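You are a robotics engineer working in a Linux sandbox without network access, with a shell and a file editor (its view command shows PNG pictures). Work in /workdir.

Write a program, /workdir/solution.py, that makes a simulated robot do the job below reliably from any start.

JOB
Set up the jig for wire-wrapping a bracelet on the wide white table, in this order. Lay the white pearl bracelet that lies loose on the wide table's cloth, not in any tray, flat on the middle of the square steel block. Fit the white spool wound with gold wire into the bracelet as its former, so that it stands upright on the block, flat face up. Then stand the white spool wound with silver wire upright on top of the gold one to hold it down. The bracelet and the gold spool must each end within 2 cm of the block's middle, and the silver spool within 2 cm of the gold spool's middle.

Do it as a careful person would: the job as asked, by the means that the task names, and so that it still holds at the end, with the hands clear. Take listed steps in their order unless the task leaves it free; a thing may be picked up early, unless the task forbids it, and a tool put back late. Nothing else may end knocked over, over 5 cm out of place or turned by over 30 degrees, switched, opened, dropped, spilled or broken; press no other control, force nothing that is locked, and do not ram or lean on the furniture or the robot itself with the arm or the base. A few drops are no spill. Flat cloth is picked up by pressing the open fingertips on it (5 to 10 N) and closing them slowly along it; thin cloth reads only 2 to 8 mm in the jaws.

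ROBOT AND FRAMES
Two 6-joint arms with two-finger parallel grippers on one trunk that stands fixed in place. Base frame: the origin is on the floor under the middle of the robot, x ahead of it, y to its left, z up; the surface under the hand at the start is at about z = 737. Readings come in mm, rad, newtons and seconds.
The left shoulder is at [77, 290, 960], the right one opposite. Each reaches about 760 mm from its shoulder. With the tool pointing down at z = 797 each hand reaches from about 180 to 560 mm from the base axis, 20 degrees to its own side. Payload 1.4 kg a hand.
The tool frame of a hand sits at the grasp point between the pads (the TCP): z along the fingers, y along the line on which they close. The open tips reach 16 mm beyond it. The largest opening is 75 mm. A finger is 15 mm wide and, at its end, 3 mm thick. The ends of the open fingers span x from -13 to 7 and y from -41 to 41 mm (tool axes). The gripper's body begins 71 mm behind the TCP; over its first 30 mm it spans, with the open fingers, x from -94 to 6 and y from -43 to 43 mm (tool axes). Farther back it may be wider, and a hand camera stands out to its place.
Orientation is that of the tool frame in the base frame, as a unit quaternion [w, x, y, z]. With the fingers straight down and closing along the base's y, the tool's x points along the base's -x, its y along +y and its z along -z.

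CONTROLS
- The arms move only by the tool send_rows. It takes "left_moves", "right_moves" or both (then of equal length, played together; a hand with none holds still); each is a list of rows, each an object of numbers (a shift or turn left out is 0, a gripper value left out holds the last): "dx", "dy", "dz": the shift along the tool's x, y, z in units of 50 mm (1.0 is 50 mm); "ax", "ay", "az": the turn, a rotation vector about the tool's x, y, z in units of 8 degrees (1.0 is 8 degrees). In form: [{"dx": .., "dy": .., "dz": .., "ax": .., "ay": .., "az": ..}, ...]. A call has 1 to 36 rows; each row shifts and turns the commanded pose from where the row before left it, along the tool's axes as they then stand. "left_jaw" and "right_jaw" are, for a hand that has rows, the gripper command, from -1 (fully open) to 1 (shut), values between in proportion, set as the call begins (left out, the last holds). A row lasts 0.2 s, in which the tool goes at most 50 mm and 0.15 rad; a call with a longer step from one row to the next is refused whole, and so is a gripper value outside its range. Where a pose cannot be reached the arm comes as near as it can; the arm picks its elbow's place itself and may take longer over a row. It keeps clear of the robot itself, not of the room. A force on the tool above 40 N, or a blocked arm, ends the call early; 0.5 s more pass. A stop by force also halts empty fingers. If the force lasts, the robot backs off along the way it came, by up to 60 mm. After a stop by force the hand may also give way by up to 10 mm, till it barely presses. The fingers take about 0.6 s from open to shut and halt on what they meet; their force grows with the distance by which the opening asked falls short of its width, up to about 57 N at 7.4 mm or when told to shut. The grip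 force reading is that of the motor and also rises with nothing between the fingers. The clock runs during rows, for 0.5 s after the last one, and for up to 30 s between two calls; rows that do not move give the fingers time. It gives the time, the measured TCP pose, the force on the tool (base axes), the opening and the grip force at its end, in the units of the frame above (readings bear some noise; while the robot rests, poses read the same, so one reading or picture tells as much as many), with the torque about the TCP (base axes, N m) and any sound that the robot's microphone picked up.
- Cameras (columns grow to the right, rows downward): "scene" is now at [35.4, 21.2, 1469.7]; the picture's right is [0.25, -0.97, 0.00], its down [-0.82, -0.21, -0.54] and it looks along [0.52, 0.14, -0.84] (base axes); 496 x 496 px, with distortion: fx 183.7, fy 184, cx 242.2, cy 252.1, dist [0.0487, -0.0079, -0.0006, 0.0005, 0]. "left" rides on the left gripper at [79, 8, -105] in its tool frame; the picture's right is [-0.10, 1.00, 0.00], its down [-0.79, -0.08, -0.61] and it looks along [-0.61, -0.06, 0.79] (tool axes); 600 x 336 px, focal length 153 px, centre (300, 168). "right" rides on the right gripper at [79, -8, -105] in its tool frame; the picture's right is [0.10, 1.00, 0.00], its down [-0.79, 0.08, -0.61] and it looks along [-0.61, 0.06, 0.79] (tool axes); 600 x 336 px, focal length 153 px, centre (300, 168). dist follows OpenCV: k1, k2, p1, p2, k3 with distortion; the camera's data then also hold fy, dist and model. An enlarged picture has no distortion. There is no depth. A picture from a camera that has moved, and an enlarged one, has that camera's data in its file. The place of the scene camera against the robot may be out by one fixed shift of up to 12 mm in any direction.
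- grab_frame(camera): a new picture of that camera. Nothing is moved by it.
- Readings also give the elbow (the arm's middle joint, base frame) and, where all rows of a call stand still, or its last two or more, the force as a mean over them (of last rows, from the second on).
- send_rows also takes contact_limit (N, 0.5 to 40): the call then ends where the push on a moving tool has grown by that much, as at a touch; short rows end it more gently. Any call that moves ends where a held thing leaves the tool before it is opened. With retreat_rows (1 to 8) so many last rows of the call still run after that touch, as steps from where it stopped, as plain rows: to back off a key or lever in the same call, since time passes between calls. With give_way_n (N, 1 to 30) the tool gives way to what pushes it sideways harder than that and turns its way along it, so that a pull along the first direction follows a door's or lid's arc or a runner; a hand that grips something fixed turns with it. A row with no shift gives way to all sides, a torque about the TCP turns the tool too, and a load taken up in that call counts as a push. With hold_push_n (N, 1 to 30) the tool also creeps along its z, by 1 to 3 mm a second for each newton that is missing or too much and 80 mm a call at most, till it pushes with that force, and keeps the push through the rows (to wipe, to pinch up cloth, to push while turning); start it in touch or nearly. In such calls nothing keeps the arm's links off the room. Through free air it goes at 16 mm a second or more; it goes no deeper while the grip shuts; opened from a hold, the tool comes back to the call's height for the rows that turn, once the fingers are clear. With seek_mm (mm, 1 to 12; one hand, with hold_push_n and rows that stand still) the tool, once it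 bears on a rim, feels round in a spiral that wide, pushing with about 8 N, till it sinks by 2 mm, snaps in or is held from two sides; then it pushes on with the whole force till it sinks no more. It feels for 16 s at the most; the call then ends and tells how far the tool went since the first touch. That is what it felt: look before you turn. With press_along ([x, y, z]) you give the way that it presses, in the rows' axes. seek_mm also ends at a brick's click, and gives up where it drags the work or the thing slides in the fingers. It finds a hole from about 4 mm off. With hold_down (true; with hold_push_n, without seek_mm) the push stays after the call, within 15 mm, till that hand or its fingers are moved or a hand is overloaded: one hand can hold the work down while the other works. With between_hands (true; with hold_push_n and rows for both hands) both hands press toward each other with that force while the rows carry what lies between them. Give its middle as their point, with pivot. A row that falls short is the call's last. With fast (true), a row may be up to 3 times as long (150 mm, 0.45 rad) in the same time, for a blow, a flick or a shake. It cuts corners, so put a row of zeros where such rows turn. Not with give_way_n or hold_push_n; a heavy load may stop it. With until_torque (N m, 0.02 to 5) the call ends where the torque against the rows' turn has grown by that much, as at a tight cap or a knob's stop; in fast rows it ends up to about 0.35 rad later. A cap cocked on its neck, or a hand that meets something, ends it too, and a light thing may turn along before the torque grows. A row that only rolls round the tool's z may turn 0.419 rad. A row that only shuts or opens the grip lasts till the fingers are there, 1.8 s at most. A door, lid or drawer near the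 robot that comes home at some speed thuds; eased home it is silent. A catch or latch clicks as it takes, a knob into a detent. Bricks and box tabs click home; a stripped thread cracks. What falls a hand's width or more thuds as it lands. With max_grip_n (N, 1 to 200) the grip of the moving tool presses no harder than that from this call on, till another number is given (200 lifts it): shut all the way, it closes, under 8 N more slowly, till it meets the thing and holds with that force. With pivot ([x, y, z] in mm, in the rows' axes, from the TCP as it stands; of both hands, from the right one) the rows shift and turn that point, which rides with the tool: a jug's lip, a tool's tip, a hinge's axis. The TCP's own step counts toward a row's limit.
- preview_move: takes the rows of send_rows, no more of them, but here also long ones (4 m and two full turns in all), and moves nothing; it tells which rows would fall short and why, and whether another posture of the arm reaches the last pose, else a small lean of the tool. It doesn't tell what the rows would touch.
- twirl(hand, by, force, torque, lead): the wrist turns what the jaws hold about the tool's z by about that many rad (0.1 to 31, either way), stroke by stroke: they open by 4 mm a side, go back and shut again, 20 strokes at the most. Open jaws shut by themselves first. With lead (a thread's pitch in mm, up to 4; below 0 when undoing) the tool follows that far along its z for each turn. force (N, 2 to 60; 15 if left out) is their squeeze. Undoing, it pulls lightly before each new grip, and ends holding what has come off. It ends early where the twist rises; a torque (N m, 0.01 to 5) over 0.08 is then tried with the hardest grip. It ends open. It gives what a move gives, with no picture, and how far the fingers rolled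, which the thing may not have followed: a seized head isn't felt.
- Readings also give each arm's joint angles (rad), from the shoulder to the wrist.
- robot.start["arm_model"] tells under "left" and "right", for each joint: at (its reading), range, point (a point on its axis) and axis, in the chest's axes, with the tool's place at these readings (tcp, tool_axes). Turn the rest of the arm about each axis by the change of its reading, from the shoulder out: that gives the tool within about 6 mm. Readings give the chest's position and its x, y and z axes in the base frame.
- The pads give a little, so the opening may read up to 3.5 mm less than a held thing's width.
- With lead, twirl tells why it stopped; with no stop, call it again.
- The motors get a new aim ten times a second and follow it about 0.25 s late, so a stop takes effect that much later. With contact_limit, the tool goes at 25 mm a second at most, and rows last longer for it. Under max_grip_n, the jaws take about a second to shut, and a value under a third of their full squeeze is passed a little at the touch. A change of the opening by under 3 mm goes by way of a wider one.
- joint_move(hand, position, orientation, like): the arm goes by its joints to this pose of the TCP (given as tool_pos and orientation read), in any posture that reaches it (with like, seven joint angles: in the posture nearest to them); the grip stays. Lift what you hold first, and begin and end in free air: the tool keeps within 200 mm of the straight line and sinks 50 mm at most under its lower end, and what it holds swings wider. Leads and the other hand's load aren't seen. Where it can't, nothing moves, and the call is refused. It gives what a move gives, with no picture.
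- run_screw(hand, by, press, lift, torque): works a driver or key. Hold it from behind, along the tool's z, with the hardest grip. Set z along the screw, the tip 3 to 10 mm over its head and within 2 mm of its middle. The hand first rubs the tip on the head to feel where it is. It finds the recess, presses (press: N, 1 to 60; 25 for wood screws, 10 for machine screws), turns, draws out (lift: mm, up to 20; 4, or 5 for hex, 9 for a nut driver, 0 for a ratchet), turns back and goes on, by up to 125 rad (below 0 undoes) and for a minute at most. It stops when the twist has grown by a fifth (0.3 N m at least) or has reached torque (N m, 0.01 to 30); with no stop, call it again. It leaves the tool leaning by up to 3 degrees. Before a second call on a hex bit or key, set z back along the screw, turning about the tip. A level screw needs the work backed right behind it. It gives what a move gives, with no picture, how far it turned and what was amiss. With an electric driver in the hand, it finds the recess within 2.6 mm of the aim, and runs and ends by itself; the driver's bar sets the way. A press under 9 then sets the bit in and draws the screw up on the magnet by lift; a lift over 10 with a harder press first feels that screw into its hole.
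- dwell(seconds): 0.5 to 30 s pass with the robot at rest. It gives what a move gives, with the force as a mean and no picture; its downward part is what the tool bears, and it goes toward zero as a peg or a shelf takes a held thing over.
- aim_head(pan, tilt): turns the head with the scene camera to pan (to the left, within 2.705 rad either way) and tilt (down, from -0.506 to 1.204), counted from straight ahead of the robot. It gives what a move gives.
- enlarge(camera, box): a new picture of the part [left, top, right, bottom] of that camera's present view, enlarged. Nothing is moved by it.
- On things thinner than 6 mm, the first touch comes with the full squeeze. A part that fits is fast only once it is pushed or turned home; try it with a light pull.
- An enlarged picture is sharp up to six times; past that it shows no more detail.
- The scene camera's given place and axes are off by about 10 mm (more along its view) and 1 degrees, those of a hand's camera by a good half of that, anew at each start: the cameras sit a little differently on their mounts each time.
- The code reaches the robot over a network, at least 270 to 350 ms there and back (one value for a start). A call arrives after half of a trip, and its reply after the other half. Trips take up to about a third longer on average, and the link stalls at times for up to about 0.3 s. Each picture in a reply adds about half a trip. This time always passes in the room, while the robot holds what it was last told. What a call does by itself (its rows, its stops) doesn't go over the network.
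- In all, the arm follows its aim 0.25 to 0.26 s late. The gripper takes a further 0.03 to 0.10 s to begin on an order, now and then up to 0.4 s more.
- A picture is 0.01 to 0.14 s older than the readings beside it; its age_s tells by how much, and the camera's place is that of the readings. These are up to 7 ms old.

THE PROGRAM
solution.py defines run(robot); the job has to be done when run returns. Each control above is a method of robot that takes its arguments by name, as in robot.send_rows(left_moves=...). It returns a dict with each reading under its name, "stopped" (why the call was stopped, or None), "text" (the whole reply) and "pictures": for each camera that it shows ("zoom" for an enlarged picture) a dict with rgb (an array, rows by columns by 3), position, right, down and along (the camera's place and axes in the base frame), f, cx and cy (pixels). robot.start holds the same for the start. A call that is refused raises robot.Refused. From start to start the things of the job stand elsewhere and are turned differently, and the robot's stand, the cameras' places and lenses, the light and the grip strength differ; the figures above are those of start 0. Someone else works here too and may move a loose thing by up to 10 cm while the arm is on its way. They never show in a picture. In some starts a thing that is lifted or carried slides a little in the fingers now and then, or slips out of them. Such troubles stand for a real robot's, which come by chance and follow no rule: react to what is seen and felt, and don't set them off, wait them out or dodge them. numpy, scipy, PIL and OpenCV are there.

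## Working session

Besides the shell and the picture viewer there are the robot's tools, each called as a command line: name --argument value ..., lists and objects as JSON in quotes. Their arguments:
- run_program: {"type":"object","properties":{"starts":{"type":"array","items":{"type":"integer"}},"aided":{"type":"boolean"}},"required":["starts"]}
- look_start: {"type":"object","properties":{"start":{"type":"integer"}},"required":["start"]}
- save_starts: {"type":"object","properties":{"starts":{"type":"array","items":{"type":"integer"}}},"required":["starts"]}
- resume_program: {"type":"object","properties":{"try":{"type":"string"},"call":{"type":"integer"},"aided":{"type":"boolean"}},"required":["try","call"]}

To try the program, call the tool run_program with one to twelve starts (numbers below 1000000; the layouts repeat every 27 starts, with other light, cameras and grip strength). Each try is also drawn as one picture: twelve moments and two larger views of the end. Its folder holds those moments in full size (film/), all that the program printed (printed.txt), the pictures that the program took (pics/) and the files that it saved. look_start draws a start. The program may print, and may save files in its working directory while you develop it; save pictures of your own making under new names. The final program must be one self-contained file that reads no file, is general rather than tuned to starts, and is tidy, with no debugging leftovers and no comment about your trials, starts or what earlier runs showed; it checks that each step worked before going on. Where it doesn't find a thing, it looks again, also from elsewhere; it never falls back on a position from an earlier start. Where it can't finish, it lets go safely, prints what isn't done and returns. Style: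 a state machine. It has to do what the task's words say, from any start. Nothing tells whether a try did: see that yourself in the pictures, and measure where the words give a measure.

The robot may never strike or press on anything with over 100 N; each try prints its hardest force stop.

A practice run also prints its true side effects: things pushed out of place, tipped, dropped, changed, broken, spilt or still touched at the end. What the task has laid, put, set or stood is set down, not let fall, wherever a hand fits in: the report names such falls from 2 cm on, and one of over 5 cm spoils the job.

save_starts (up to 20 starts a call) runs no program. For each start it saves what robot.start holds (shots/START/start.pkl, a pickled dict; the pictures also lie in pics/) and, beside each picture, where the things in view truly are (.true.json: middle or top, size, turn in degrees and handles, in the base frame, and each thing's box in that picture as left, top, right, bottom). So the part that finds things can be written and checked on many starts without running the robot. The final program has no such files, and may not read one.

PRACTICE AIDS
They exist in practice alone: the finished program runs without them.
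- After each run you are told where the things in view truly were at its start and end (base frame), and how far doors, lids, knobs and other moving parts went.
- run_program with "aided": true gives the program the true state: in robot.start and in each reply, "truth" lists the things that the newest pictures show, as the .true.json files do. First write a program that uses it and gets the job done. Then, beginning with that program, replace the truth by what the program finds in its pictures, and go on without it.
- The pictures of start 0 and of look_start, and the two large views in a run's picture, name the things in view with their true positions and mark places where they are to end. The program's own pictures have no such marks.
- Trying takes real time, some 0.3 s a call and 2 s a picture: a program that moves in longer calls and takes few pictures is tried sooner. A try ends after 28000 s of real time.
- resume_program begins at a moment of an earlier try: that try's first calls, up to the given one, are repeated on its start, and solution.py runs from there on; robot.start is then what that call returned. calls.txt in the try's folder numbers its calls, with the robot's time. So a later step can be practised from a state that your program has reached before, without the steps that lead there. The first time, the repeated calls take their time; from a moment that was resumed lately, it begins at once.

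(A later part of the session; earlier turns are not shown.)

View /workdir/v/m.png

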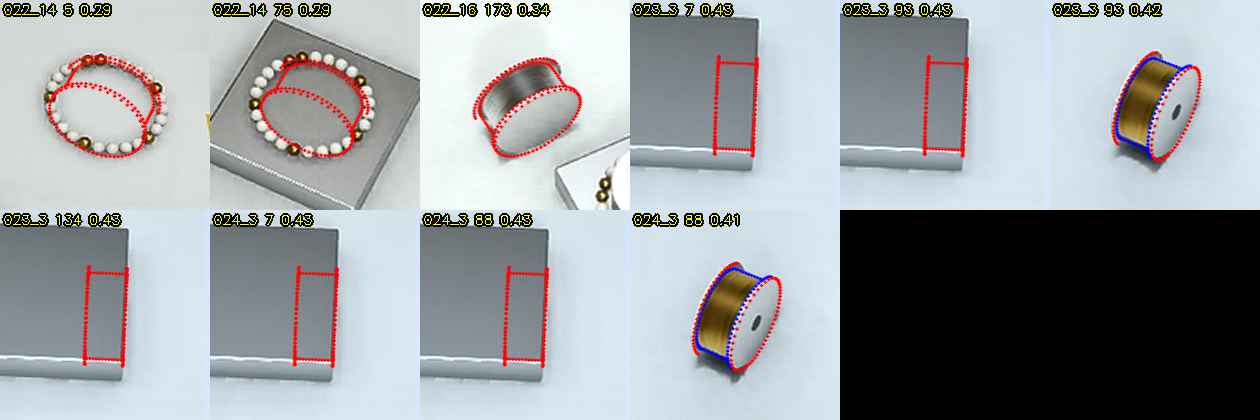

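```bash
cd /workdir && ls && ls bak && wc -l src/* && cat src/a_head.py src/b_shapes.py
```

```text
F.sh
bak
build.sh
core.py
dbg.py
ed1.py
ed2.py
ed3.py
ed4.py
ed5.py
fails.py
fing.py
fing2.py
ins.py
ins2.py
kin0.py
kin1.py
kin2.py
kin3.py
kin4.py
kin5.py
kin6.py
lags.py
lib0.py
mo.py
mont.py
pics
plot.py
pr_lib.py
pr_play.py
pr_press.py
pr_tw.py
probe1.py
probe2.py
probe3.py
res.py
ringcases.pkl
runs
shots
show.py
slips.py
sm.py
solution.py
src
start0
t1.py
t2.py
t3.py
t4.py
t5.py
t6.py
t_bend.py
t_dims.py
t_drift.py
t_fp.py
t_h2.py
t_h3.py
t_hand.py
t_held.py
t_home.py
t_mount.py
t_osc.py
t_rel.py
t_ring.py
t_ring2.py
t_scene.py
t_slip.py
t_stop.py
t_tilt.py
t_wheel.py
t_wire.py
t_yaw2.py
tab.py
tl.py
tr.py
v
view1.py
view2.py
yaws.py
src_014
src_015
src_021
src_022
   85 src/a_head.py
  246 src/b_shapes.py
  266 src/c_vision.py
  230 src/d_hand.py
  221 src/e_plan.py
  565 src/f_job.py
   97 src/z_dev.py
 1710 total
"""Sets up the wire-wrapping jig: bracelet on the block, gold spool in it, silver spool on top.

The scene camera tells roughly where the things are. Each hand then measures them with its own
camera, by fitting their outlines to the edges in enlarged pictures, and steers the held thing
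onto its seat by what it sees of both. Lengths are in mm and angles in rad.
"""
from collections import deque, namedtuple
from contextlib import suppress
from copy import copy

import cv2
import numpy as np
from scipy.spatial.transform import Rotation

UP = np.array([0.0, 0.0, 1.0])
TABLE_Z = 745.0


# ---------------------------------------------------------------- geometry

def turn(vector):
    """The rotation matrix of a rotation vector."""
    return Rotation.from_rotvec(vector).as_matrix()


def turn_vector(matrix):
    return Rotation.from_matrix(matrix).as_rotvec()


def unit(v):
    return v / np.maximum(np.linalg.norm(v, axis=-1, keepdims=True), 1e-9)


def flat(v):
    return v * np.array([1.0, 1.0, 0.0])


def length(v):
    return float(np.linalg.norm(v))


def tipping(a, b):
    """The shortest rotation vector that takes direction a to direction b."""
    axis = np.cross(a, b)
    return unit(axis) * np.arctan2(length(axis), a @ b)


def angle(a, b):
    return length(tipping(a, b))


class Pose:
    """A place p and an orientation R."""

    def __init__(self, p, R=None):
        self.p = np.array(p, float)
        self.R = np.eye(3) if R is None else R

    def __matmul__(self, other):
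        return Pose(self.outward(other.p), self.R @ other.R)

    def inverse(self):
        return Pose(-self.p @ self.R, self.R.T)

    def outward(self, points):
        return points @ self.R.T + self.p

    def inward(self, points):
        return (points - self.p) @ self.R

    def shifted(self, by):
        return Pose(self.p + by, self.R)

    def with_axis(self, axis):
        return self.turned(tipping(self.axis, axis), self.p)

    def turned(self, vector, about):
        R = turn(vector)
        return Pose(about + R @ (self.p - about), R @ self.R)

    @property
    def axis(self):
        return self.R[:, 2]


# ---------------------------------------------------------------- shapes
# A shape's origin is the middle of its underside. Its outline is a set of edge samples: a point,
# a tangent that keeps the inside on the viewer's left, the picture channel in which the edge
# shows, and whether that channel rises (+1) or falls (-1) outward (0: either way).
# least_quality is what a fit needs in order to count, from afar and from close by.

LIGHT, GOLD = 0, 1
Outline = namedtuple("Outline", "points tangents channel sign")


def samples(points, tangents, channel, sign):
    count = len(points)
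    return Outline(points, tangents, np.full(count, channel), np.full(count, sign))


def joined(parts):
    return Outline(*(np.concatenate(column) for column in zip(*parts)))


def chosen(outline, keep):
    return Outline(*(column[keep] for column in outline))


def moved(outline, pose):
    return outline._replace(points=pose.outward(outline.points), tangents=outline.tangents @ pose.R.T)


def circle(radius, z, count, start=0.0, span=2 * np.pi):
    """Points and tangents of a level arc."""
    angles = start + span * (np.arange(count) + 0.5) / count
    cos, sin = np.cos(angles), np.sin(angles)
    return np.c_[radius * cos, radius * sin, np.full(count, z)], np.c_[-sin, cos, 0 * cos]


def line(a, b, count):
    a, b = np.array(a, float), np.array(b, float)
    share = (np.arange(count)[:, None] + 0.5) / count
    return a + share * (b - a), np.tile(unit(b - a), (count, 1))


def behind_cylinder(points, eye, radius, low, high):
    """Which points an upright cylinder round the z axis hides from the eye."""
    ray = unit(eye - points)
    rise = np.where(np.abs(ray[:, 2]) < 1e-6, 1e-6, ray[:, 2])
    ends = np.sort([(low - points[:, 2]) / rise, (high - points[:, 2]) / rise], axis=0)
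    first = np.maximum(ends[0], 0.0)
    nearest = -np.sum(flat(points) * ray, axis=1) / (np.sum(flat(ray) ** 2, axis=1) + 1e-9)
    inside = points + ray * np.clip(nearest, first, np.maximum(first, ends[1]))[:, None]
    return (ends[1] > first) & (np.linalg.norm(flat(inside), axis=1) < radius)


class Round:
    """A shape that is round as seen from above."""

    def spans(self, points, margin):
        return np.linalg.norm(flat(points), axis=1) < self.radius + margin


class Bracelet(Round):
    """A ring of 26 beads, every fifth one golden."""

    height, radius, string, bead = 8.0, 37.0, 33.2, 3.7
    face = height / 2
    turns = np.radians(np.arange(0, 360, 5))
    least_quality, swell = (0.19, 0.33), 0.3
    beads = circle(string, face, 26)[0]
    golden = np.arange(26) % 5 == 0

    def hides(self, points, eye, margin=0.0):
        ray = unit(eye - points)
        to_bead = self.beads[None] - points[:, None]
        ahead = np.einsum("pbk,pk->pb", to_bead, ray)
        aside = np.sum(to_bead ** 2, axis=2) - ahead ** 2
        return np.any((ahead > 0) & (aside < (self.bead + margin) ** 2), axis=1)

    def outline(self, eye, coarse):
        rim, along = circle(self.bead, 0.0, 14)
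        parts = []
        for middle, golden in zip(self.beads, self.golden):
            if golden or not coarse:
                toward = unit(eye - middle)
                right = unit(np.cross(UP, toward))
                axes = np.array([right, np.cross(toward, right), toward])
                parts.append(samples(middle + rim @ axes, along @ axes, GOLD if golden else LIGHT, -1))
        outline = joined(parts)
        lifted = outline.points + 0.5 * unit(eye - outline.points)
        return chosen(outline, ~self.hides(lifted, eye))

    def score(self, plan, yaw):
        beads = self.beads @ turn(UP * yaw).T
        plain = np.vstack([beads[~self.golden], circle(20, 0, 6)[0], circle(46, 0, 10)[0]])
        return plan.mean("gold", beads[self.golden]) - 1.5 * plan.mean("gold", plain)


class Spool(Round):
    """Two white flanges with wire between them and a dark hole down the middle."""

    height, radius, flange, wire, hole = 26.0, 27.9, 2.2, 24.5, 4.6
    face = height
    turns = [0.0]
    least_quality, swell = (0.2, 0.33), 0.01
    ways_up = Pose(np.zeros(3)), Pose(UP * height, np.diag([1.0, -1.0, -1.0]))

    def __init__(self, golden):
        self.golden = golden
        self.wire_edge = (GOLD, -1) if golden else (LIGHT, 0)

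    def hides(self, points, eye, margin=0.0):
        return (behind_cylinder(points, eye, self.wire + margin, 0.0, self.height)
                | behind_cylinder(points, eye, self.radius + margin, -margin, self.flange)
                | behind_cylinder(points, eye, self.radius + margin,
                                  self.height - self.flange, self.height + margin))

    def near_arc(self, eye, radius, z, count):
        half = np.arccos(min(radius / max(length(flat(eye)), 1e-6), 0.9))
        return circle(radius, z, count, np.arctan2(eye[1], eye[0]) - half, 2 * half)

    def flange_edges(self, eye, coarse, fallen):
        """The edges round the flange faces that look up at the eye. Rims are bright if it has fallen."""
        if eye[2] > self.height - self.flange:
            away = np.arctan2(-eye[1], -eye[0])
            yield samples(*circle(self.radius, self.height, 36, away - 1.7, 3.4), LIGHT, 0)
            yield samples(*self.near_arc(eye, self.radius, self.height - self.flange, 30),
                          *((GOLD, 1) if self.golden else (LIGHT, -1)))
            if fallen:
                yield samples(*self.near_arc(eye, self.radius, self.height, 20), LIGHT, 1)
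        if eye[2] > self.flange:
            if self.golden or not (coarse and fallen):
                yield samples(*self.near_arc(eye, self.wire, self.flange, 30), *self.wire_edge)
            if fallen:
                yield samples(*self.near_arc(eye, self.radius, self.flange, 30), LIGHT, 1)
            elif not coarse:
                yield samples(*self.near_arc(eye, self.radius, 0.0, 30), LIGHT, -1)

    def outline(self, eye, coarse, fallen=False):
        left, right = flat(self.near_arc(eye, self.wire, 0.0, 200)[0][[0, -1]])
        low, high = UP * self.flange, UP * (self.height - self.flange)
        parts = [samples(*line(left + high, left + low, 12), *self.wire_edge),
                 samples(*line(right + low, right + high, 12), *self.wire_edge)]
        for way in self.ways_up:
            parts += [moved(part, way) for part in self.flange_edges(way.inward(eye), coarse, fallen)]
        if unit(eye - UP * self.height)[2] > 0.05:
            parts.append(samples(*circle(self.hole, self.height, 24), LIGHT, 1))
        outline = joined(parts)
        lifted = outline.points + 0.3 * unit(eye - outline.points)
        return chosen(outline, ~self.hides(lifted, eye, -0.1))

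    def band(self, eye):
        """Points on the part of the wire that faces the eye and is not hidden."""
        points = np.vstack([self.near_arc(eye, self.wire, z, 16)[0][2:-2] for z in range(4, 23, 2)])
        return points[~self.hides(points + 4 * unit(eye - points), eye)]

    def score(self, plan, yaw):
        face = np.vstack([circle(11, 0, 12)[0], circle(19, 0, 16)[0]])
        depth = plan.mean("light", face) - plan.mean("light", circle(2, 0, 4)[0])
        return (0.5 * np.minimum(depth, 1.2) + 0.6 * plan.edges(*circle(self.radius, 0, 48))
                - plan.mean("colour", face) - plan.mean("rough", face))


class FallenSpool(Round):
    """A spool that has come to rest on its rims, with its hole facing along x."""

    height, radius, face = 55.0, 31.0, 27.5
    turns = np.radians(np.arange(0, 360, 10))
    least_quality, swell = (0.3, 0.36), 0.01
    frame = Pose([-Spool.height / 2, 0.0, face], turn([0.0, np.pi / 2, 0.0]))   # the spool's own pose

    def __init__(self, spool):
        self.spool, self.golden = spool, spool.golden

    def outline(self, eye, coarse):
        return moved(self.spool.outline(self.frame.inward(eye), coarse, fallen=True), self.frame)

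    def band(self, eye):
        return self.frame.outward(self.spool.band(self.frame.inward(eye)))

    def score(self, plan, yaw):
        pose = Pose(-UP * self.face, turn(UP * yaw))
        outline = moved(self.outline(pose.inward(plan.eye), False), pose)
        return plan.edges(plan.flatten(outline.points[::2]), unit(plan.flatten(outline.tangents[::2])))


class Block:
    """The square steel block."""

    height, radius, half = 20.0, 71.0, 49.6
    face = height
    turns = np.radians(np.arange(0, 90, 5))
    least_quality, swell = (0.38, 0.42), 0.01
    corners = half * np.array([[1, -1, 0], [1, 1, 0], [-1, 1, 0], [-1, -1, 0]], float)

    def spans(self, points, margin):
        return np.abs(flat(points)).max(axis=1) < self.half + margin

    def sides(self):
        return zip(self.corners, np.roll(self.corners, -1, axis=0))

    def outline(self, eye, coarse):
        top = UP * (self.height - 0.4)
        facing = [eye @ unit(a + b) > self.half + 5 for a, b in self.sides()]
        parts = []
        for i, (a, b) in enumerate(self.sides()):
            parts.append(samples(*line(a + top, b + top, 24), LIGHT, 0))
            if facing[i] and not coarse:
                parts.append(samples(*line(a, b, 12), LIGHT, 0))
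            if facing[i] != facing[i - 1]:
                parts.append(samples(*line(a, a + top, 5), LIGHT, 0))
        return joined(parts)

    def score(self, plan, yaw):
        R = turn(UP * yaw)
        sides = [plan.edges(*line(R @ a, R @ b, 16)) for a, b in self.sides()]
        face = np.vstack([circle(42, 0, 12)[0], circle(56, 0, 12)[0]])
        return (np.mean(sides, axis=0) + np.min(sides, axis=0)) / 2 - plan.mean("colour", face)


class Fingers:
    """The two fingers at some opening, in the tool frame."""

    swell = 0.01
    # One finger as seen from the hand's camera; y is counted from its gripping face.
    contour = np.array([[-80, 4, -60], [-3.8, 0, 16.5], [7, 0, 16], [7.6, 2, 15.2],
                        [10, 6.2, -14.2], [10.9, 24.9, -60], [5, 40, -75]])

    def __init__(self, opening):
        one = self.contour + [0, opening / 2, 0]
        self.both = [one, (one * [1, -1, 1])[::-1]]

    def outline(self, eye, coarse):
        parts = []
        for contour in self.both:
            for a, b in zip(contour, contour[1:]):
                points, tangents = line(a, b, int(length(b - a) / 2) + 4)
                parts.append(chosen(samples(points, -tangents, LIGHT, 1), points[:, 2] > -12))
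        return joined(parts)

    def bulk(self):
        """Points on the fingers, the gripper's body and its camera, and the room that each needs."""
        edges = [line(a, b, 8)[0] for contour in self.both for a, b in zip(contour, contour[1:])]
        body = [line([x, -55, -71], [x, 55, -71], 8)[0] for x in (-94, -44, 6)]
        camera = [line([79 + x, -20, z - 105], [79 + x, 20, z - 105], 3)[0]
                  for x, z in ((16, 0), (0, 16), (12, -16))]
        points = np.vstack(edges + body + camera)
        return points, np.clip(0.25 * (8 - points[:, 2]), -2.0, 8.0)
```

```bash
cd /workdir && cat src/c_vision.py
```

```text
# ---------------------------------------------------------------- vision

Fit = namedtuple("Fit", "shape pose quality seen")


def blurred(image, sigma):
    return cv2.GaussianBlur(image, (0, 0), sigma)


def sampled(image, pixels):
    """The image's values at pixel places given as rows by columns by 2."""
    return cv2.remap(image, pixels.astype(np.float32), None, cv2.INTER_LINEAR,
                     borderMode=cv2.BORDER_REPLICATE)


def specks(image, size):
    """What is left of an image without all that is this many pixels long in some direction."""
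    bars = np.ones((1, size)), np.ones((size, 1)), np.eye(size * 3 // 4), np.eye(size * 3 // 4)[::-1]
    return image - np.max([cv2.morphologyEx(image, cv2.MORPH_OPEN, bar.astype(np.uint8)) for bar in bars], axis=0)


def camera_pose(picture):
    axes = np.array([picture["right"], picture["down"], picture["along"]]).T
    return Pose(picture["position"], Rotation.from_matrix(axes).as_matrix())


def box_round(picture, camera, point, radius):
    """The part of a camera's plain picture that shows a ball of this radius round a point."""
    size = np.array(picture["rgb"].shape[1::-1], float)
    local = camera.inward(point)
    depth = max(local[2], 40.0)
    middle = np.array([picture["cx"], picture["cy"]]) + picture["f"] * local[:2] / depth
    half = size / 2 * np.clip(2 * picture["f"] * radius / depth / size[1], 1 / 6, 0.9)
    middle = np.clip(middle, half, size - half)
    return [int(round(v)) for v in np.r_[middle - half, middle + half]]


class View:
    """One picture without distortion, with its camera and the channels used for fitting."""

    def __init__(self, picture):
        self.camera = camera_pose(picture)
        self.f = picture["f"]
        self.middle = np.array([picture["cx"], picture["cy"]])
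        rgb = blurred(picture["rgb"].astype(np.float32), 0.8)
        grey = rgb.mean(axis=2)
        tint = np.ptp(rgb, axis=2) / (grey + 1)
        white = (tint <= np.quantile(tint, 0.6)) & (grey >= np.quantile(grey, 0.3))
        if white.any():
            cast = np.median(rgb[white], axis=0) + 1
            rgb *= cast.mean() / cast
        red, blue = rgb[..., 0], rgb[..., 2]
        self.light = np.log(grey + 15)
        self.gold = np.clip((red - blue) / (red + blue + 25) / 0.4, 0, 1)
        self.colour = np.clip(np.ptp(rgb, axis=2) / (grey + 25) / 0.5 - 0.2, 0, 1)
        self.blind = np.ones(grey.shape, np.uint8)
        self.blind[3:-3, 3:-3] = 0

    def project(self, points):
        local = self.camera.inward(points)
        return self.middle + self.f * local[..., :2] / np.maximum(local[..., 2:], 1.0)

    def scale(self, point):
        """Pixels to the mm at a point."""
        return self.f / max(self.camera.inward(point)[2], 30.0)

    def blank(self, polygon, margin):
        """Leaves out the part of the picture that a polygon in space covers."""
        corners = [np.round(self.project(polygon)).astype(np.int32)]
        cv2.fillPoly(self.blind, corners, 1)
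        cv2.polylines(self.blind, corners, True, 1, int(2 * margin * self.scale(polygon[2])) + 1)

    def blank_thing(self, shape, pose):
        rims = pose.outward(np.vstack([circle(shape.radius, z, 24)[0] for z in (0, shape.height)]))
        hull = cv2.convexHull(self.project(rims).astype(np.float32), returnPoints=False)
        self.blank(rims[hull.ravel()], 0.8)

    def shows(self, pixels):
        rows, columns = self.blind.shape
        x, y = np.clip(np.round(pixels), 0, [columns - 1, rows - 1]).astype(int).T
        return self.blind[y, x] == 0

    def wire_matches(self, spool, pose):
        """Whether the wire of a spool at this pose is in sight and of that spool's colour."""
        pixels = self.project(pose.outward(spool.band(pose.inward(self.camera.p))))
        pixels = pixels[self.shows(pixels)]
        return len(pixels) > 3 and (np.median(sampled(self.gold, pixels[None])) > 0.35) == spool.golden

    def edges_near(self, pixels, normals, outline, reach, grain):
        """How far along each normal the best edge lies (pixels), and how clear it is (0 to 1)."""
        step = grain / 2
        offsets = step * np.arange(-np.ceil(reach / step) - 2, np.ceil(reach / step) + 3)
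        across = pixels[:, None] + offsets[None, :, None] * normals[:, None]
        aside = grain * normals[:, None, ::-1] * [1, -1]
        light, gold = (sum(sampled(image, across + k * aside) for k in (-1, 0, 1)) / 3
                       for image in (self.light, self.gold))
        profile = np.where(outline.channel[:, None] == GOLD, 0.4 * gold, light)
        slope = profile[:, 2:] - profile[:, :-2]
        sign = outline.sign[:, None]
        slope = np.where(sign == 0, np.abs(slope), sign * slope)
        before, here, after = slope[:, :-2], slope[:, 1:-1], slope[:, 2:]
        offsets = offsets[2:-2]
        clear = np.where((here >= before) & (here > after) & (here > 0),
                         here / (np.abs(here) + 0.03), 0.0)
        best = np.argmax(clear * np.exp(-0.7 * (offsets / reach) ** 2), axis=1)
        at = np.arange(len(best)), best
        bend = np.minimum(before[at] - 2 * here[at] + after[at], -1e-6)
        return offsets[best] + step * np.clip((before[at] - after[at]) / (2 * bend), -1, 1), clear[at]


class Plan:
    """A picture redrawn as seen from straight above a level plane."""

    cell = 1.5

    def __init__(self, view, middle, extent):
        x, y = (np.arange(-half, half, self.cell) for half in np.broadcast_to(extent, 2))
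        self.places = middle + np.stack([*np.meshgrid(x, y), np.zeros((len(y), len(x)))], axis=-1)
        self.eye = view.camera.p - middle
        pixels = view.project(self.places)
        self.shown = view.shows(pixels.reshape(-1, 2)).reshape(pixels.shape[:2])
        soften = max(0.3, 0.3 * self.cell * view.scale(middle))
        light, gold, colour = (sampled(blurred(image, soften), pixels)
                               for image in (view.light, view.gold, view.colour))
        dy, dx = np.gradient(light)
        steep = dx * dx + dy * dy
        weight = self.shown / (steep + 0.02 ** 2)
        maps = {"light": light, "gold": blurred(specks(gold, 15) * self.shown, 0.7), "colour": colour,
                "rough": steep / (steep + 0.1 ** 2) * self.shown,
                "straight": 1.5 * blurred((dx * dx - dy * dy) * weight, 1.2),
                "slanted": 1.5 * blurred(2 * dx * dy * weight, 1.2)}
        self.border = int(75 / self.cell)
        self.maps = {name: np.pad(image.astype(np.float32), self.border, mode="edge")
                     for name, image in maps.items()}

    def flatten(self, offsets):
        """Where the camera sees these offsets from the middle on the plane."""
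        return offsets - offsets[:, 2:] * self.eye / self.eye[2]

    def mean(self, name, offsets, weights=None):
        """For each place, the mean of a map over the points at these offsets from it."""
        rows, columns = self.shown.shape
        total = np.zeros((rows, columns), np.float32)
        cells = np.round(offsets[:, :2] / self.cell).astype(int) + self.border
        for i, (x, y) in enumerate(cells):
            part = self.maps[name][y:y + rows, x:x + columns]
            total += part if weights is None else np.float32(weights[i]) * part
        return total / len(cells)

    def edges(self, offsets, tangents):
        """For each place, how well the edges at these offsets follow the tangents."""
        x, y = tangents[:, 0], tangents[:, 1]
        return self.mean("straight", offsets, y * y - x * x) - self.mean("slanted", offsets, 2 * x * y)


def candidates(view, shape, around, extent, axis, depths, count=4):
    """The likeliest poses of a shape with this axis within extent of a place, best first."""
    frame = Pose(around + UP * shape.height / 2 - axis * shape.height / 2, turn(tipping(UP, axis)))
    view = copy(view)
    view.camera = frame.inverse() @ view.camera
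    found = []
    for depth in depths if unit(view.camera.p - UP * shape.face)[2] > 0.1 else ():
        middle = view.camera.p + depth * (UP * shape.face - view.camera.p)
        plan = Plan(view, middle, np.add(extent, shape.radius))
        scores = np.array([shape.score(plan, yaw) for yaw in shape.turns])
        best = scores.max(axis=0)
        peaks = best >= cv2.dilate(best, np.ones((15, 15)))
        peaks &= np.all(np.abs(plan.places - middle)[..., :2] <= extent, axis=-1) & (best > 0.05)
        for y, x in sorted(np.argwhere(peaks), key=lambda at: -best[tuple(at)])[:count]:
            yaw = shape.turns[scores[:, y, x].argmax()]
            found.append((best[y, x], Pose(plan.places[y, x] - UP * shape.face, turn(UP * yaw))))
    return [frame @ pose for _, pose in sorted(found, key=lambda pair: -pair[0])[:count]]


def fit(view, shape, guess, spread=20.0, lean=0.05, covers=(), reaches=(6, 4, 2.5, 1.5, 1, 0.8, 0.8)):
    """Moves a guessed pose till the shape's outline lies on the picture's edges.

    spread and lean tell how far the place and the axis may be off; covers are other things, as
    (shape, pose), that may hide parts of it. The quality is the share of the outline in sight that
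    has found a clear edge, and seen is the share that is in sight.
    """
    pose, eye, swell = guess, view.camera.p, np.zeros(2)
    firmness = 1 / np.r_[np.broadcast_to(spread, 3), np.broadcast_to(lean, 3), shape.swell, shape.swell]
    if np.ndim(lean) == 0:
        firmness[5] = 1.0
    for reach in reaches:
        scale = view.scale(pose.p)
        grain = max(1.0, 0.3 * scale)
        outline = shape.outline(pose.inward(eye), reach > 2)
        points = pose.outward(outline.points)
        keep = view.shows(view.project(points))
        for other, place in covers:
            keep &= ~other.hides(place.inward(points), place.inward(eye), 0.7)
        if keep.sum() < 12:
            return Fit(shape, guess, 0.0, 0.0)
        outline, points = chosen(outline, keep), points[keep]
        pixels = view.project(points)
        along = unit(view.project(points + 0.1 * outline.tangents @ pose.R.T) - pixels)
        normals = along[:, ::-1] * [-1, 1]
        local = view.camera.inward(points)
        swelling = np.eye(2)[outline.channel] * view.f / local[:, 2:]
        pixels += normals * (swelling @ swell)[:, None]
        reach = max(reach * scale, 1.5)
        gaps, clear = view.edges_near(pixels, normals, outline, reach, grain)

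        slant = -np.sum(normals * local[:, :2], axis=1) / local[:, 2]
        pull = (np.c_[normals, slant] * view.f / local[:, 2:]) @ view.camera.R.T
        effect = np.c_[pull, np.cross(points - pose.p, pull), swelling]
        strayed = np.r_[pose.p - guess.p, turn_vector(pose.R @ guess.R.T), swell]
        noise, left = reach / 3, gaps
        for loosened in (3, 2, 1, 1):
            weights = clear ** 2 / (1 + (left / (loosened * noise)) ** 2) ** 2
            weights *= 60 / len(gaps) / noise ** 2
            step = np.linalg.solve(effect.T @ (weights[:, None] * effect) + np.diag(firmness ** 2),
                                   effect.T @ (weights * gaps) - firmness ** 2 * strayed)
            left = gaps - effect @ step
        pose, swell = Pose(pose.p + step[:3], turn(step[3:6]) @ pose.R), swell + step[6:]
    quality = np.mean(clear * np.exp(-(left / max(0.4 * scale, 0.7)) ** 2))
    return Fit(shape, pose, float(quality), float(keep.mean()))


def is_clear(view, found):
    least = np.interp(view.scale(found.pose.p), (1.3, 2.0), found.shape.least_quality)
    if found.quality < least or found.seen < 0.3:
        return False
    return not isinstance(found.shape, (Spool, FallenSpool)) or view.wire_matches(found.shape, found.pose)


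def is_outdone(view, found, fits):
    """Whether a better fit lies on the same part of the picture."""
    def middle(one):
        return view.project(one.pose.outward(UP * one.shape.face))
    near = 0.8 * found.shape.radius * view.scale(found.pose.p)
    return any(other.quality > found.quality and other.seen >= 0.3
               and length(middle(other) - middle(found)) < near for other in fits)


def best_of(fits):
    return max(filter(None, fits), key=lambda found: found.quality, default=None)


def fits_near(view, shape, around, extent, axes, depths=(1.0,), spread=15.0, lean=0.05, covers=()):
    """Fits of a shape from its likeliest poses within extent of a place, about each of these axes."""
    return [fit(view, shape, guess, spread, lean, covers)
            for axis in axes for guess in candidates(view, shape, around, extent, axis, depths)]


def clearest(view, fits):
    """The best of the fits that count, or None."""
    return best_of(found for found in fits if is_clear(view, found) and not is_outdone(view, found, fits))


def find(view, *arguments, **options):
    return clearest(view, fits_near(view, *arguments, **options))


def refit(view, shape, guess, spread, lean, covers=()):
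    """The clear fit of a shape that is about where it is guessed to be, or None."""
    return clearest(view, [fit(view, shape, guess, spread, lean, covers)])


def leaning(by, count):
    """Axes that lean by an angle, all round the upright."""
    return [turn(by * along) @ UP for along in circle(1.0, 0.0, count)[1]]
```

```bash
cd /workdir && cp -r src bak/src_025pre && cat src/d_hand.py src/e_plan.py
```

```text
# ---------------------------------------------------------------- one arm with its hand and camera

FULL_OPENING = 75.0
WRIST = np.array([-44.0, 0.0, -166.3])   # where the last two joint axes cross, in the tool frame
WRIST_LINK = 74.0                        # from there back to the wrist's pitch axis
SHOULDER_OFFSET = 20.0                   # from the shoulder's upright axis to its pitch axis
ARM_LENGTH = 516.0                       # from there to the wrist's pitch axis, stretched out
EASY_SPAN, FULL_SPAN = 489.0, 509.0      # how much of that is planned for, and the most to be used
EASY_BEND, FULL_BEND = 1.70, 1.76        # the same for the wrist's pitch
EASY_ROLL = 1.88
LEAST_TILT, MOST_TILT = -0.7, 0.87       # beyond these the gripper or its camera meets the table
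SINKING_LAG = 1.0                        # the tool sinks once its command lies this far below it
BEARING, PRESSING = 3.0, 10.0            # loads at which it may bear on something, and surely does


class Setback(Exception):
    """A step did not work out."""


def tool_axes(heading, tilt, up=UP):
    """The fingers point down, leaning by tilt toward the heading, and close along a level line."""
    return (turn(tipping(UP, up)) @ turn(UP * heading) @ turn([0, -tilt, 0])
            @ np.diag([-1.0, 1.0, -1.0]))


def heading_of(pose):
    return np.arctan2(-pose.R[0, 1], pose.R[1, 1])


def tilt_of(pose):
    return np.arctan2(-pose.R[2, 0], -pose.R[2, 2])


def rows_between(start, end, step):
    """Equal rows, in the units of send_rows, from one commanded pose to another."""
    spin = turn_vector(start.R.T @ end.R)
    count = int(max(1, np.ceil(length(end.p - start.p) / step), np.ceil(length(spin) / 0.1)))
    rows = []
    for i in range(count):
        shift = (end.p - start.p) / count @ start.R @ turn(spin * i / count)
        values = np.r_[shift / 50, np.degrees(spin / count) / 8]
        rows.append(dict(zip(("dx", "dy", "dz", "ax", "ay", "az"), map(float, values))))
    return rows


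class Hand:
    def __init__(self, robot, side):
        self.robot, self.side = robot, side
        model = robot.start["arm_model"][side]
        self.shoulder = np.add(robot.start["chest position"],
                               [*model["point"][0][:2], model["point"][1][2]])
        self.home = Pose(self.shoulder + [270, np.sign(self.shoulder[1]) * 100, 40], tool_axes(0, 0))
        self.read(robot.start)
        self.command = self.pose
        self.posture = list(robot.start[side + "_joint angles"])
        self.free_lags = deque(maxlen=3)
        self.plain_picture = robot.start["pictures"][side]
        self.told_mount = self.pose.inverse() @ camera_pose(self.plain_picture)
        self.mount = self.told_mount
        self.mount_quality = 0.0
        self.up = UP           # the true upright, in the frame of this arm's readings
        self.table = TABLE_Z   # the table's height in that frame

    def read(self, reply):
        w, x, y, z = reply[self.side + "_orientation"]
        self.pose = Pose(reply[self.side + "_tool_pos"], Rotation.from_quat([x, y, z, w]).as_matrix())
        self.opening = reply[self.side + "_grip_width"]

    def from_true(self, pose):
        """A true pose as this arm's readings would give it."""
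        return pose.turned(tipping(UP, self.up), pose.p).shifted(UP * (self.table - TABLE_Z))

    def to_true(self, pose):
        return pose.turned(tipping(self.up, UP), pose.p).shifted(UP * (TABLE_Z - self.table))

    # reach

    def heading(self, point):
        return np.arctan2(point[1] - self.shoulder[1], point[0] - self.shoulder[0])

    def inward(self, point):
        return unit(flat(self.shoulder - point))

    def dipped(self, point, dip):
        """The axis of a thing at a point that leans toward the shoulder by an angle."""
        return unit(self.up + dip * self.inward(point))

    def wrist(self, pose):
        """For a tool pose: the wrist's pitch axis as a point, the arm's heading and the wrist's roll."""
        crossing = pose.outward(WRIST)
        outward = unit(flat(crossing - self.shoulder))
        ahead, upward = unit(np.array([pose.axis @ outward, pose.axis[2]]))
        across = (ahead * UP - upward * outward) @ pose.R
        return (crossing - WRIST_LINK * (ahead * outward + upward * UP), outward,
                np.arctan2(across[1], -across[0]))

    def span(self, pose):
        """How far the arm must stretch for a tool pose; a wrist bent too far counts as stretch."""
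        point, outward, _ = self.wrist(pose)
        arm = point - self.shoulder - SHOULDER_OFFSET * outward
        forearm = np.arctan2(arm @ outward, arm[2]) + np.arccos(min(1.0, length(arm) / ARM_LENGTH))
        bend = np.pi - np.arctan2(pose.axis @ outward, -pose.axis[2]) - forearm
        return max(length(arm), EASY_SPAN + (FULL_SPAN - EASY_SPAN) * (bend - EASY_BEND) / (FULL_BEND - EASY_BEND))

    def overreach(self, pose):
        """By about how many mm a tool pose lies beyond what the arm does with ease."""
        roll = self.wrist(pose)[2]
        return max(0.0, self.span(pose) - EASY_SPAN) + 200 * max(0.0, abs(roll) - EASY_ROLL)

    def drawn_in(self, pose, span=EASY_SPAN):
        """The pose, moved toward the robot as far as the arm's length asks."""
        inward = self.inward(pose.p)
        for _ in range(200):
            if self.span(pose) <= span:
                break
            pose = pose.shifted(2 * inward)
        return pose

    # motion

    def move(self, *poses, step=30.0, **options):
        """Commands the tool through these poses and lets it come to rest."""
        rows, last, height = [], self.command, self.pose.p[2]
        for pose in poses:
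            rows += rows_between(last, pose, step)
            last = pose
        rows.append({"dx": 0.0})
        for first in range(0, len(rows), 36):
            reply = self.robot.send_rows(**{self.side + "_moves": rows[first:first + 36]}, **options)
            self.read(reply)
            if reply["stopped"] or "out of reach" in reply["text"]:
                self.command = self.pose
                raise Setback(f"the {self.side} arm stopped: {reply['stopped'] or 'out of reach'}")
        self.command = last
        if height - self.pose.p[2] > 1.5:
            self.free_lags.append(self.lag())

    def set_opening(self, opening, force=200):
        jaw = float(np.clip(1 - 2 * opening / FULL_OPENING, -1, 1))
        self.move(self.command, self.command, self.command,
                  max_grip_n=force, **{self.side + "_jaw": jaw})

    def rise(self, height):
        """Goes straight up till the tool is at that height."""
        if self.pose.p[2] < height:
            raised = Pose([*self.command.p[:2], height], self.command.R)
            self.move(self.drawn_in(raised, FULL_SPAN - 3), step=15.0)

    def go_home(self):
        """Parks the hand. A stop or a strained reach can shift the arm's own aim; that is undone here."""
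        if length(self.command.p - self.home.p) < 1:
            return
        self.rise(TABLE_Z + 130)
        self.move(self.home, step=40.0)
        error = self.home.inverse() @ self.pose
        if length(error.p) > 8 or length(turn_vector(error.R)) > 0.03:
            x, y, z, w = map(float, Rotation.from_matrix(self.home.R).as_quat())
            self.read(self.robot.joint_move(hand=self.side, position=self.home.p.tolist(),
                                            orientation=[w, x, y, z], like=self.posture))

    # Fine moves. The joints stick whenever they turn back, so each way is left to a single joint:
    # down to the shoulder, left and right to the base, in and out to the wrist's pitch.

    def slope(self, point):
        """By how much the wrist's pitch lowers a point of the tool frame for each mm inward."""
        pivot, outward, _ = self.wrist(self.pose)
        lever = self.pose.outward(point) - pivot
        return lever @ outward / -lever[2]

    def nudge(self, point, by=np.zeros(3), down=0.0):
        """Shifts a point of the tool frame by a level vector, and lowers it."""
        pivot, outward, _ = self.wrist(self.command)
        across, place = np.cross(UP, outward), self.command.outward(point)
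        reach = (place - self.shoulder) @ outward
        if down > 0:
            down += max(0.0, SINKING_LAG - self.lag())
        self.move(self.command.turned(by @ outward / (place - pivot)[2] * across, pivot)
                  .turned(down / reach * across, self.shoulder + SHOULDER_OFFSET * outward)
                  .turned(by @ across / reach * UP, self.shoulder), step=4.0)

    def lag(self):
        """How far the tool is above its command."""
        return self.pose.p[2] - self.command.p[2]

    def load(self):
        """By how much the lag has grown over what it lately was while the tool sank freely."""
        return self.lag() - max([SINKING_LAG, *self.free_lags])

    def relax(self):
        """Takes the strain out of the joints, so that the tool does not spring when it comes free."""
        self.move(self.pose)

    def steer(self, point, goal, within):
        """Brings a point of the tool frame down to a goal or a few mm below, by the readings."""
        outward = -self.inward(goal)
        drift = (self.shoulder - goal)[2] / length(flat(self.shoulder - goal))
        for _ in range(9):
            wanted = goal - self.pose.outward(point)
            excess = self.slope(point) * (wanted @ outward) - wanted[2]
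            down = max(1.2, excess - 1.5) if excess > 0 and self.load() < PRESSING else 0.0
            if not down and length(flat(wanted)) < within:
                return
            self.nudge(point, flat(wanted) + drift * max(0.0, down - 1.2) * outward, down)

    # sight

    def look(self, point, radius, mask_fingers=True):
        """An enlarged view round a point; it also renews the tool's pose."""
        box = box_round(self.plain_picture, self.pose @ self.mount, point, radius)
        view = View(self.robot.enlarge(camera=self.side, box=box)["pictures"]["zoom"])
        self.pose = view.camera @ self.told_mount.inverse()
        view.camera = self.pose @ self.mount
        if mask_fingers:
            for finger in Fingers(self.opening).both:
                view.blank(self.pose.outward(finger), 1.5)
        return view

    def calibrate(self):
        """Finds where the camera truly sits against the open fingers, unless that is well known."""
        if self.mount_quality > 0.65:
            return
        view = self.look(self.pose.outward(np.array([0.0, 0.0, 8.0])), 42.0, mask_fingers=False)
        fits = [fit(view, Fingers(self.opening), self.pose.shifted(depth * view.camera.axis),
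                    10.0, np.full(3, 0.004), reaches=(10, 7, 5, 3, 2, 1, 0.8, 0.8))
                for depth in (-14, -7, 0, 7, 14)]
        best = best_of(fits)
        if best.quality > max(0.5, self.mount_quality):
            self.mount, self.mount_quality = best.pose.inverse() @ view.camera, best.quality


# ---------------------------------------------------------------- the things and where they are

# The part of the table that the hands can reach, in four tiles: their middles and half sizes.
TILES = np.array([[x, y, TABLE_Z] for x in (355.0, 625.0) for y in (-140.0, 140.0)])
TILE_EXTENT = np.array([145.0, 170.0])
QUARTERS = np.array([[x, y, 0.0] for x in (-72.5, 72.5) for y in (-85.0, 85.0)])

# A way to hold a kind of thing: the point on it and the possible distances from there at which the
# pads go, how far along the fingers it then lies, the hand's heading against the thing's (None:
# any), the least and the best tilt of the fingers, the opening to come down with and the heights of
# that descent's stages, and the openings that mean it is held.
Grip = namedtuple("Grip", "point sides depth facing least_tilt best_tilt opening stages held")
SPOOL_GRIP = Grip(25 * UP, (0.0,), 6.5, None, 0.07, 0.21, FULL_OPENING, (18.0, 1.5), (44.0, 60.0))
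RIM_GRIP = SPOOL_GRIP._replace(point=FallenSpool.frame.outward(23 * UP), least_tilt=LEAST_TILT)
GRIPS = {Bracelet: [Grip(4 * UP, (-33.0, 33.0), 12.6, None, -0.35, -0.07, 26.0, (20.0, 11.0, -0.5), (3.0, 12.0))],
         Spool: [SPOOL_GRIP],
         FallenSpool: [RIM_GRIP._replace(facing=0.0, best_tilt=-0.5),
                       RIM_GRIP._replace(facing=np.pi, best_tilt=0.7)]}
SQUEEZE = 20


class Thing:
    def __init__(self, name, shape, seat=None, seat_level=0.0, dip=0.0):
        self.name = name
        self.shapes = [shape, FallenSpool(shape)] if isinstance(shape, Spool) else [shape]
        self.shape = shape            # which of them it shows at present
        self.seat = seat              # the thing that it is to be centred on
        self.seat_level = seat_level  # height of its underside over the table once it is there
        self.dip = dip                # how far it leans toward the robot as it is put there
        self.level = 0.0              # that height at present
        self.seen = None              # its pose, as the scene camera would give it
        self.by_scene = False         # that pose came from the scene camera itself
        self.placed = False
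        self.disturbed = False        # it may lie aslant, or on something
        self.lost = True              # it was not where it was last looked for
        self.misses = 0               # how often in a row a hand has looked for it in vain

    @property
    def fallen(self):
        return isinstance(self.shape, FallenSpool)

    def show(self, shape):
        self.shape = shape
        self.disturbed |= self.fallen


class Layout:
    """What is known of the things on the table."""

    def __init__(self):
        self.block = Thing("steel block", Block())
        self.bracelet = Thing("bracelet", Bracelet(), self.block, Block.height)
        self.gold = Thing("gold spool", Spool(True), self.bracelet, Block.height, dip=0.15)
        self.silver = Thing("silver spool", Spool(False), self.bracelet, Block.height + Spool.height)
        self.steps = [self.bracelet, self.gold, self.silver]
        self.things = [self.block] + self.steps
        self.scene_errors = []   # where hands found things, less where the scene camera put them
        self.doubtful = False    # the stack may have been knocked since it was last measured

    def scene_error(self):
        return np.median(self.scene_errors, axis=0) if self.scene_errors else np.zeros(3)

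    def pose(self, thing):
        return Pose(flat(thing.seen.p + self.scene_error()) + UP * (TABLE_Z + thing.level), thing.seen.R)

    def note(self, thing, pose):
        thing.seen, thing.by_scene, thing.lost = Pose(pose.p - self.scene_error(), pose.R), False, False

    def note_from_scene(self, thing, pose):
        thing.seen, thing.by_scene, thing.lost, thing.level = pose, not thing.disturbed, False, 0.0
        if thing.disturbed:
            thing.level = self.ground(thing)

    def ground(self, thing):
        """How high over the table a thing comes to rest where it is."""
        return float(self.relief(thing, 0.0)(self.pose(thing).p[None])[0])

    def stack(self):
        return [self.block] + [step for step in self.steps if step.placed]

    def upon(self, thing):
        """The things of the stack that lie over this one."""
        stack = self.stack()
        return stack[stack.index(thing) + 1:] if thing in stack else []

    def pending(self):
        return [step for step in self.steps if not step.placed]

    def undo(self, thing):
        """Counts a thing of the stack, and all that rests on it, as still to be placed."""
        stack = self.stack()
        for step in stack[max(1, stack.index(thing)):]:
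            step.placed, step.disturbed = False, True

    def to_survey(self):
        """The things that are lost, or lie loose on the table and so may have been moved."""
        loose = self.pending() + ([] if self.bracelet.placed else [self.block])
        return [thing for thing in self.things if thing.lost or (thing in loose and not thing.disturbed)]

    def in_the_way(self):
        """The highest thing that lies on the block or on the thing whose turn it is, or None."""
        def apart(one, other):
            return length(flat(self.pose(one).p - self.pose(other).p))
        first, *later = self.pending()
        return max((thing for thing in later
                    if thing.disturbed and (apart(thing, self.block) < 72 or apart(thing, first) < 57)),
                   key=lambda thing: thing.level, default=None)

    def note_first_sight(self, thing, pose):
        """Takes note of a thing that a hand has found, and of the stack if the thing is part of it.

        Unless the thing has moved, this also tells the scene camera's error.
        """
        shift = flat(pose.p - self.pose(thing).p)
        stack = self.stack() if thing in self.stack() else []
        poses = {other: self.pose(other).shifted(shift) for other in stack} | {thing: pose}
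        if thing.by_scene and length(shift) < (20 if len(self.scene_errors) > 1 else 45):
            self.scene_errors.append(flat(pose.p - thing.seen.p))
        for other, place in poses.items():
            self.note(other, place)

    def is_seated(self, thing, pose, seat, eye):
        """Whether a thing, as measured from the eye, lies on its seat as the job asks."""
        error = seat.inward(pose.p) - UP * (thing.seat_level - thing.seat.level)
        if angle(pose.axis, seat.axis) > 0.085:
            return False
        if thing is self.gold:   # a snug fit, but distances along the line of sight are less sure
            ray = unit(pose.p - eye) @ seat.R
            return length(error - ray * np.clip(error @ ray, -2.0, 9.0)) < 2.5
        most = 14.0 if thing is self.silver else 17.5 if self.gold.placed else 12.0
        return length(flat(error)) < most and abs(error[2]) < 6.0

    def fault(self, poses, eye):
        """The lowest thing of the stack that, by these measured poses, is not as the job asks."""
        for thing in filter(poses.__contains__, self.stack()):
            if not poses[thing] or thing.seat and not self.is_seated(thing, poses[thing], poses[thing.seat], eye):
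                return thing
        return None

    def relief(self, without, margin):
        """A function that tells how high the other things rise over the table at or near points."""
        others = [(other.shape, self.pose(other)) for other in self.things if other is not without]

        def heights(points):
            return np.max([shape.spans(pose.inward(flat(points) + UP * pose.p[2]), margin)
                           * (pose.p[2] - TABLE_Z + shape.height) for shape, pose in others], axis=0)
        return heights

    def free_spot(self, thing):
        """A roomy place on the bare table for a thing, near to both hands."""
        others = [(other.shape, self.pose(other).p) for other in self.things if other is not thing]
        nearest = min(self.pose(other).p[0] for other in self.things)
        grid = [np.array([x, y, TABLE_Z]) for x in np.arange(min(nearest, 440), 580, 15.0)
                for y in np.arange(-150, 151, 15.0)]

        def merit(spot):
            room = min(length(flat(spot - place)) - shape.radius for shape, place in others)
            return min(room, 75) - 0.15 * np.hypot(spot[0], abs(spot[1]) + 300)
        return max(grid, key=merit)


# ---------------------------------------------------------------- how a thing is taken

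SWINGS = np.radians([0, -25, 25, -50, 50, -75, 75, -90, 90, -98, 98, -106, 106, -114, 114])
TWIST_RANGE = 0.33   # a thing that is put down leaning is also turned by up to this, either way


class Stance:
    """A hand at a thing: its fingers tilted, swung from the arm's heading, and to one side."""

    def __init__(self, hand, grip, tilt, swing, side):
        self.hand, self.grip, self.tilt, self.swing, self.side = hand, grip, tilt, swing, side
        along = np.clip(1 + 9 * tilt, -2.5, 4.3) if side else -1.0
        self.pad = np.array([along, 0.0, grip.depth])   # where the thing lies on the pads

    def pose(self, place):
        """The tool's pose at a thing that has this pose."""
        if self.grip.facing is None:
            heading = self.hand.heading(place.p) + self.swing
        else:
            heading = heading_of(place) + self.grip.facing
        R = tool_axes(heading, self.tilt, place.axis)
        return Pose(place.outward(self.grip.point) + self.side * R[:, 1] - R @ self.pad, R)


class Planner:
    """Weighs tool poses at a thing by the arm's reach and the room round the hand."""

    def __init__(self, layout, thing):
        self.grips = GRIPS[type(thing.shape)]
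        self.heights = layout.relief(thing, 7.0)
        self.bulk, self.room = Fingers(self.grips[0].opening).bulk()

    def strain(self, hand, pose):
        """By about how many mm a tool pose lacks reach or room."""
        points = hand.to_true(pose).outward(self.bulk)
        crowding = np.max(TABLE_Z + self.heights(points) + self.room - points[:, 2])
        return hand.overreach(pose.shifted(UP * 15)) + max(0.0, crowding)

    def best(self, hand, source, goal, dip, swings):
        """The cost and the stance of the easiest way to move the thing between two poses."""
        source, goal = hand.from_true(source), hand.from_true(goal).with_axis(hand.dipped(goal.p, dip))
        options = [(abs(tilt - grip.best_tilt) + 0.03 * abs(swing), Stance(hand, grip, tilt, swing, side))
                   for grip in self.grips for tilt in np.arange(grip.least_tilt, MOST_TILT, 0.035)
                   for swing in swings for side in grip.sides]
        best = np.inf, None
        for cost, stance in sorted(options, key=lambda option: option[0]):
            if cost > best[0]:
                break
            for place in (goal, source):
                if cost < best[0]:
                    cost += 0.05 * self.strain(hand, stance.pose(place))
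            if dip and cost < best[0]:
                upright = stance.pose(goal.with_axis(hand.up))
                twisted = [upright.turned(way * TWIST_RANGE * hand.up, goal.p) for way in (-1, 1)]
                cost += 0.05 * max(map(hand.overreach, twisted))
            if cost < best[0]:
                best = cost, stance
        return best
```

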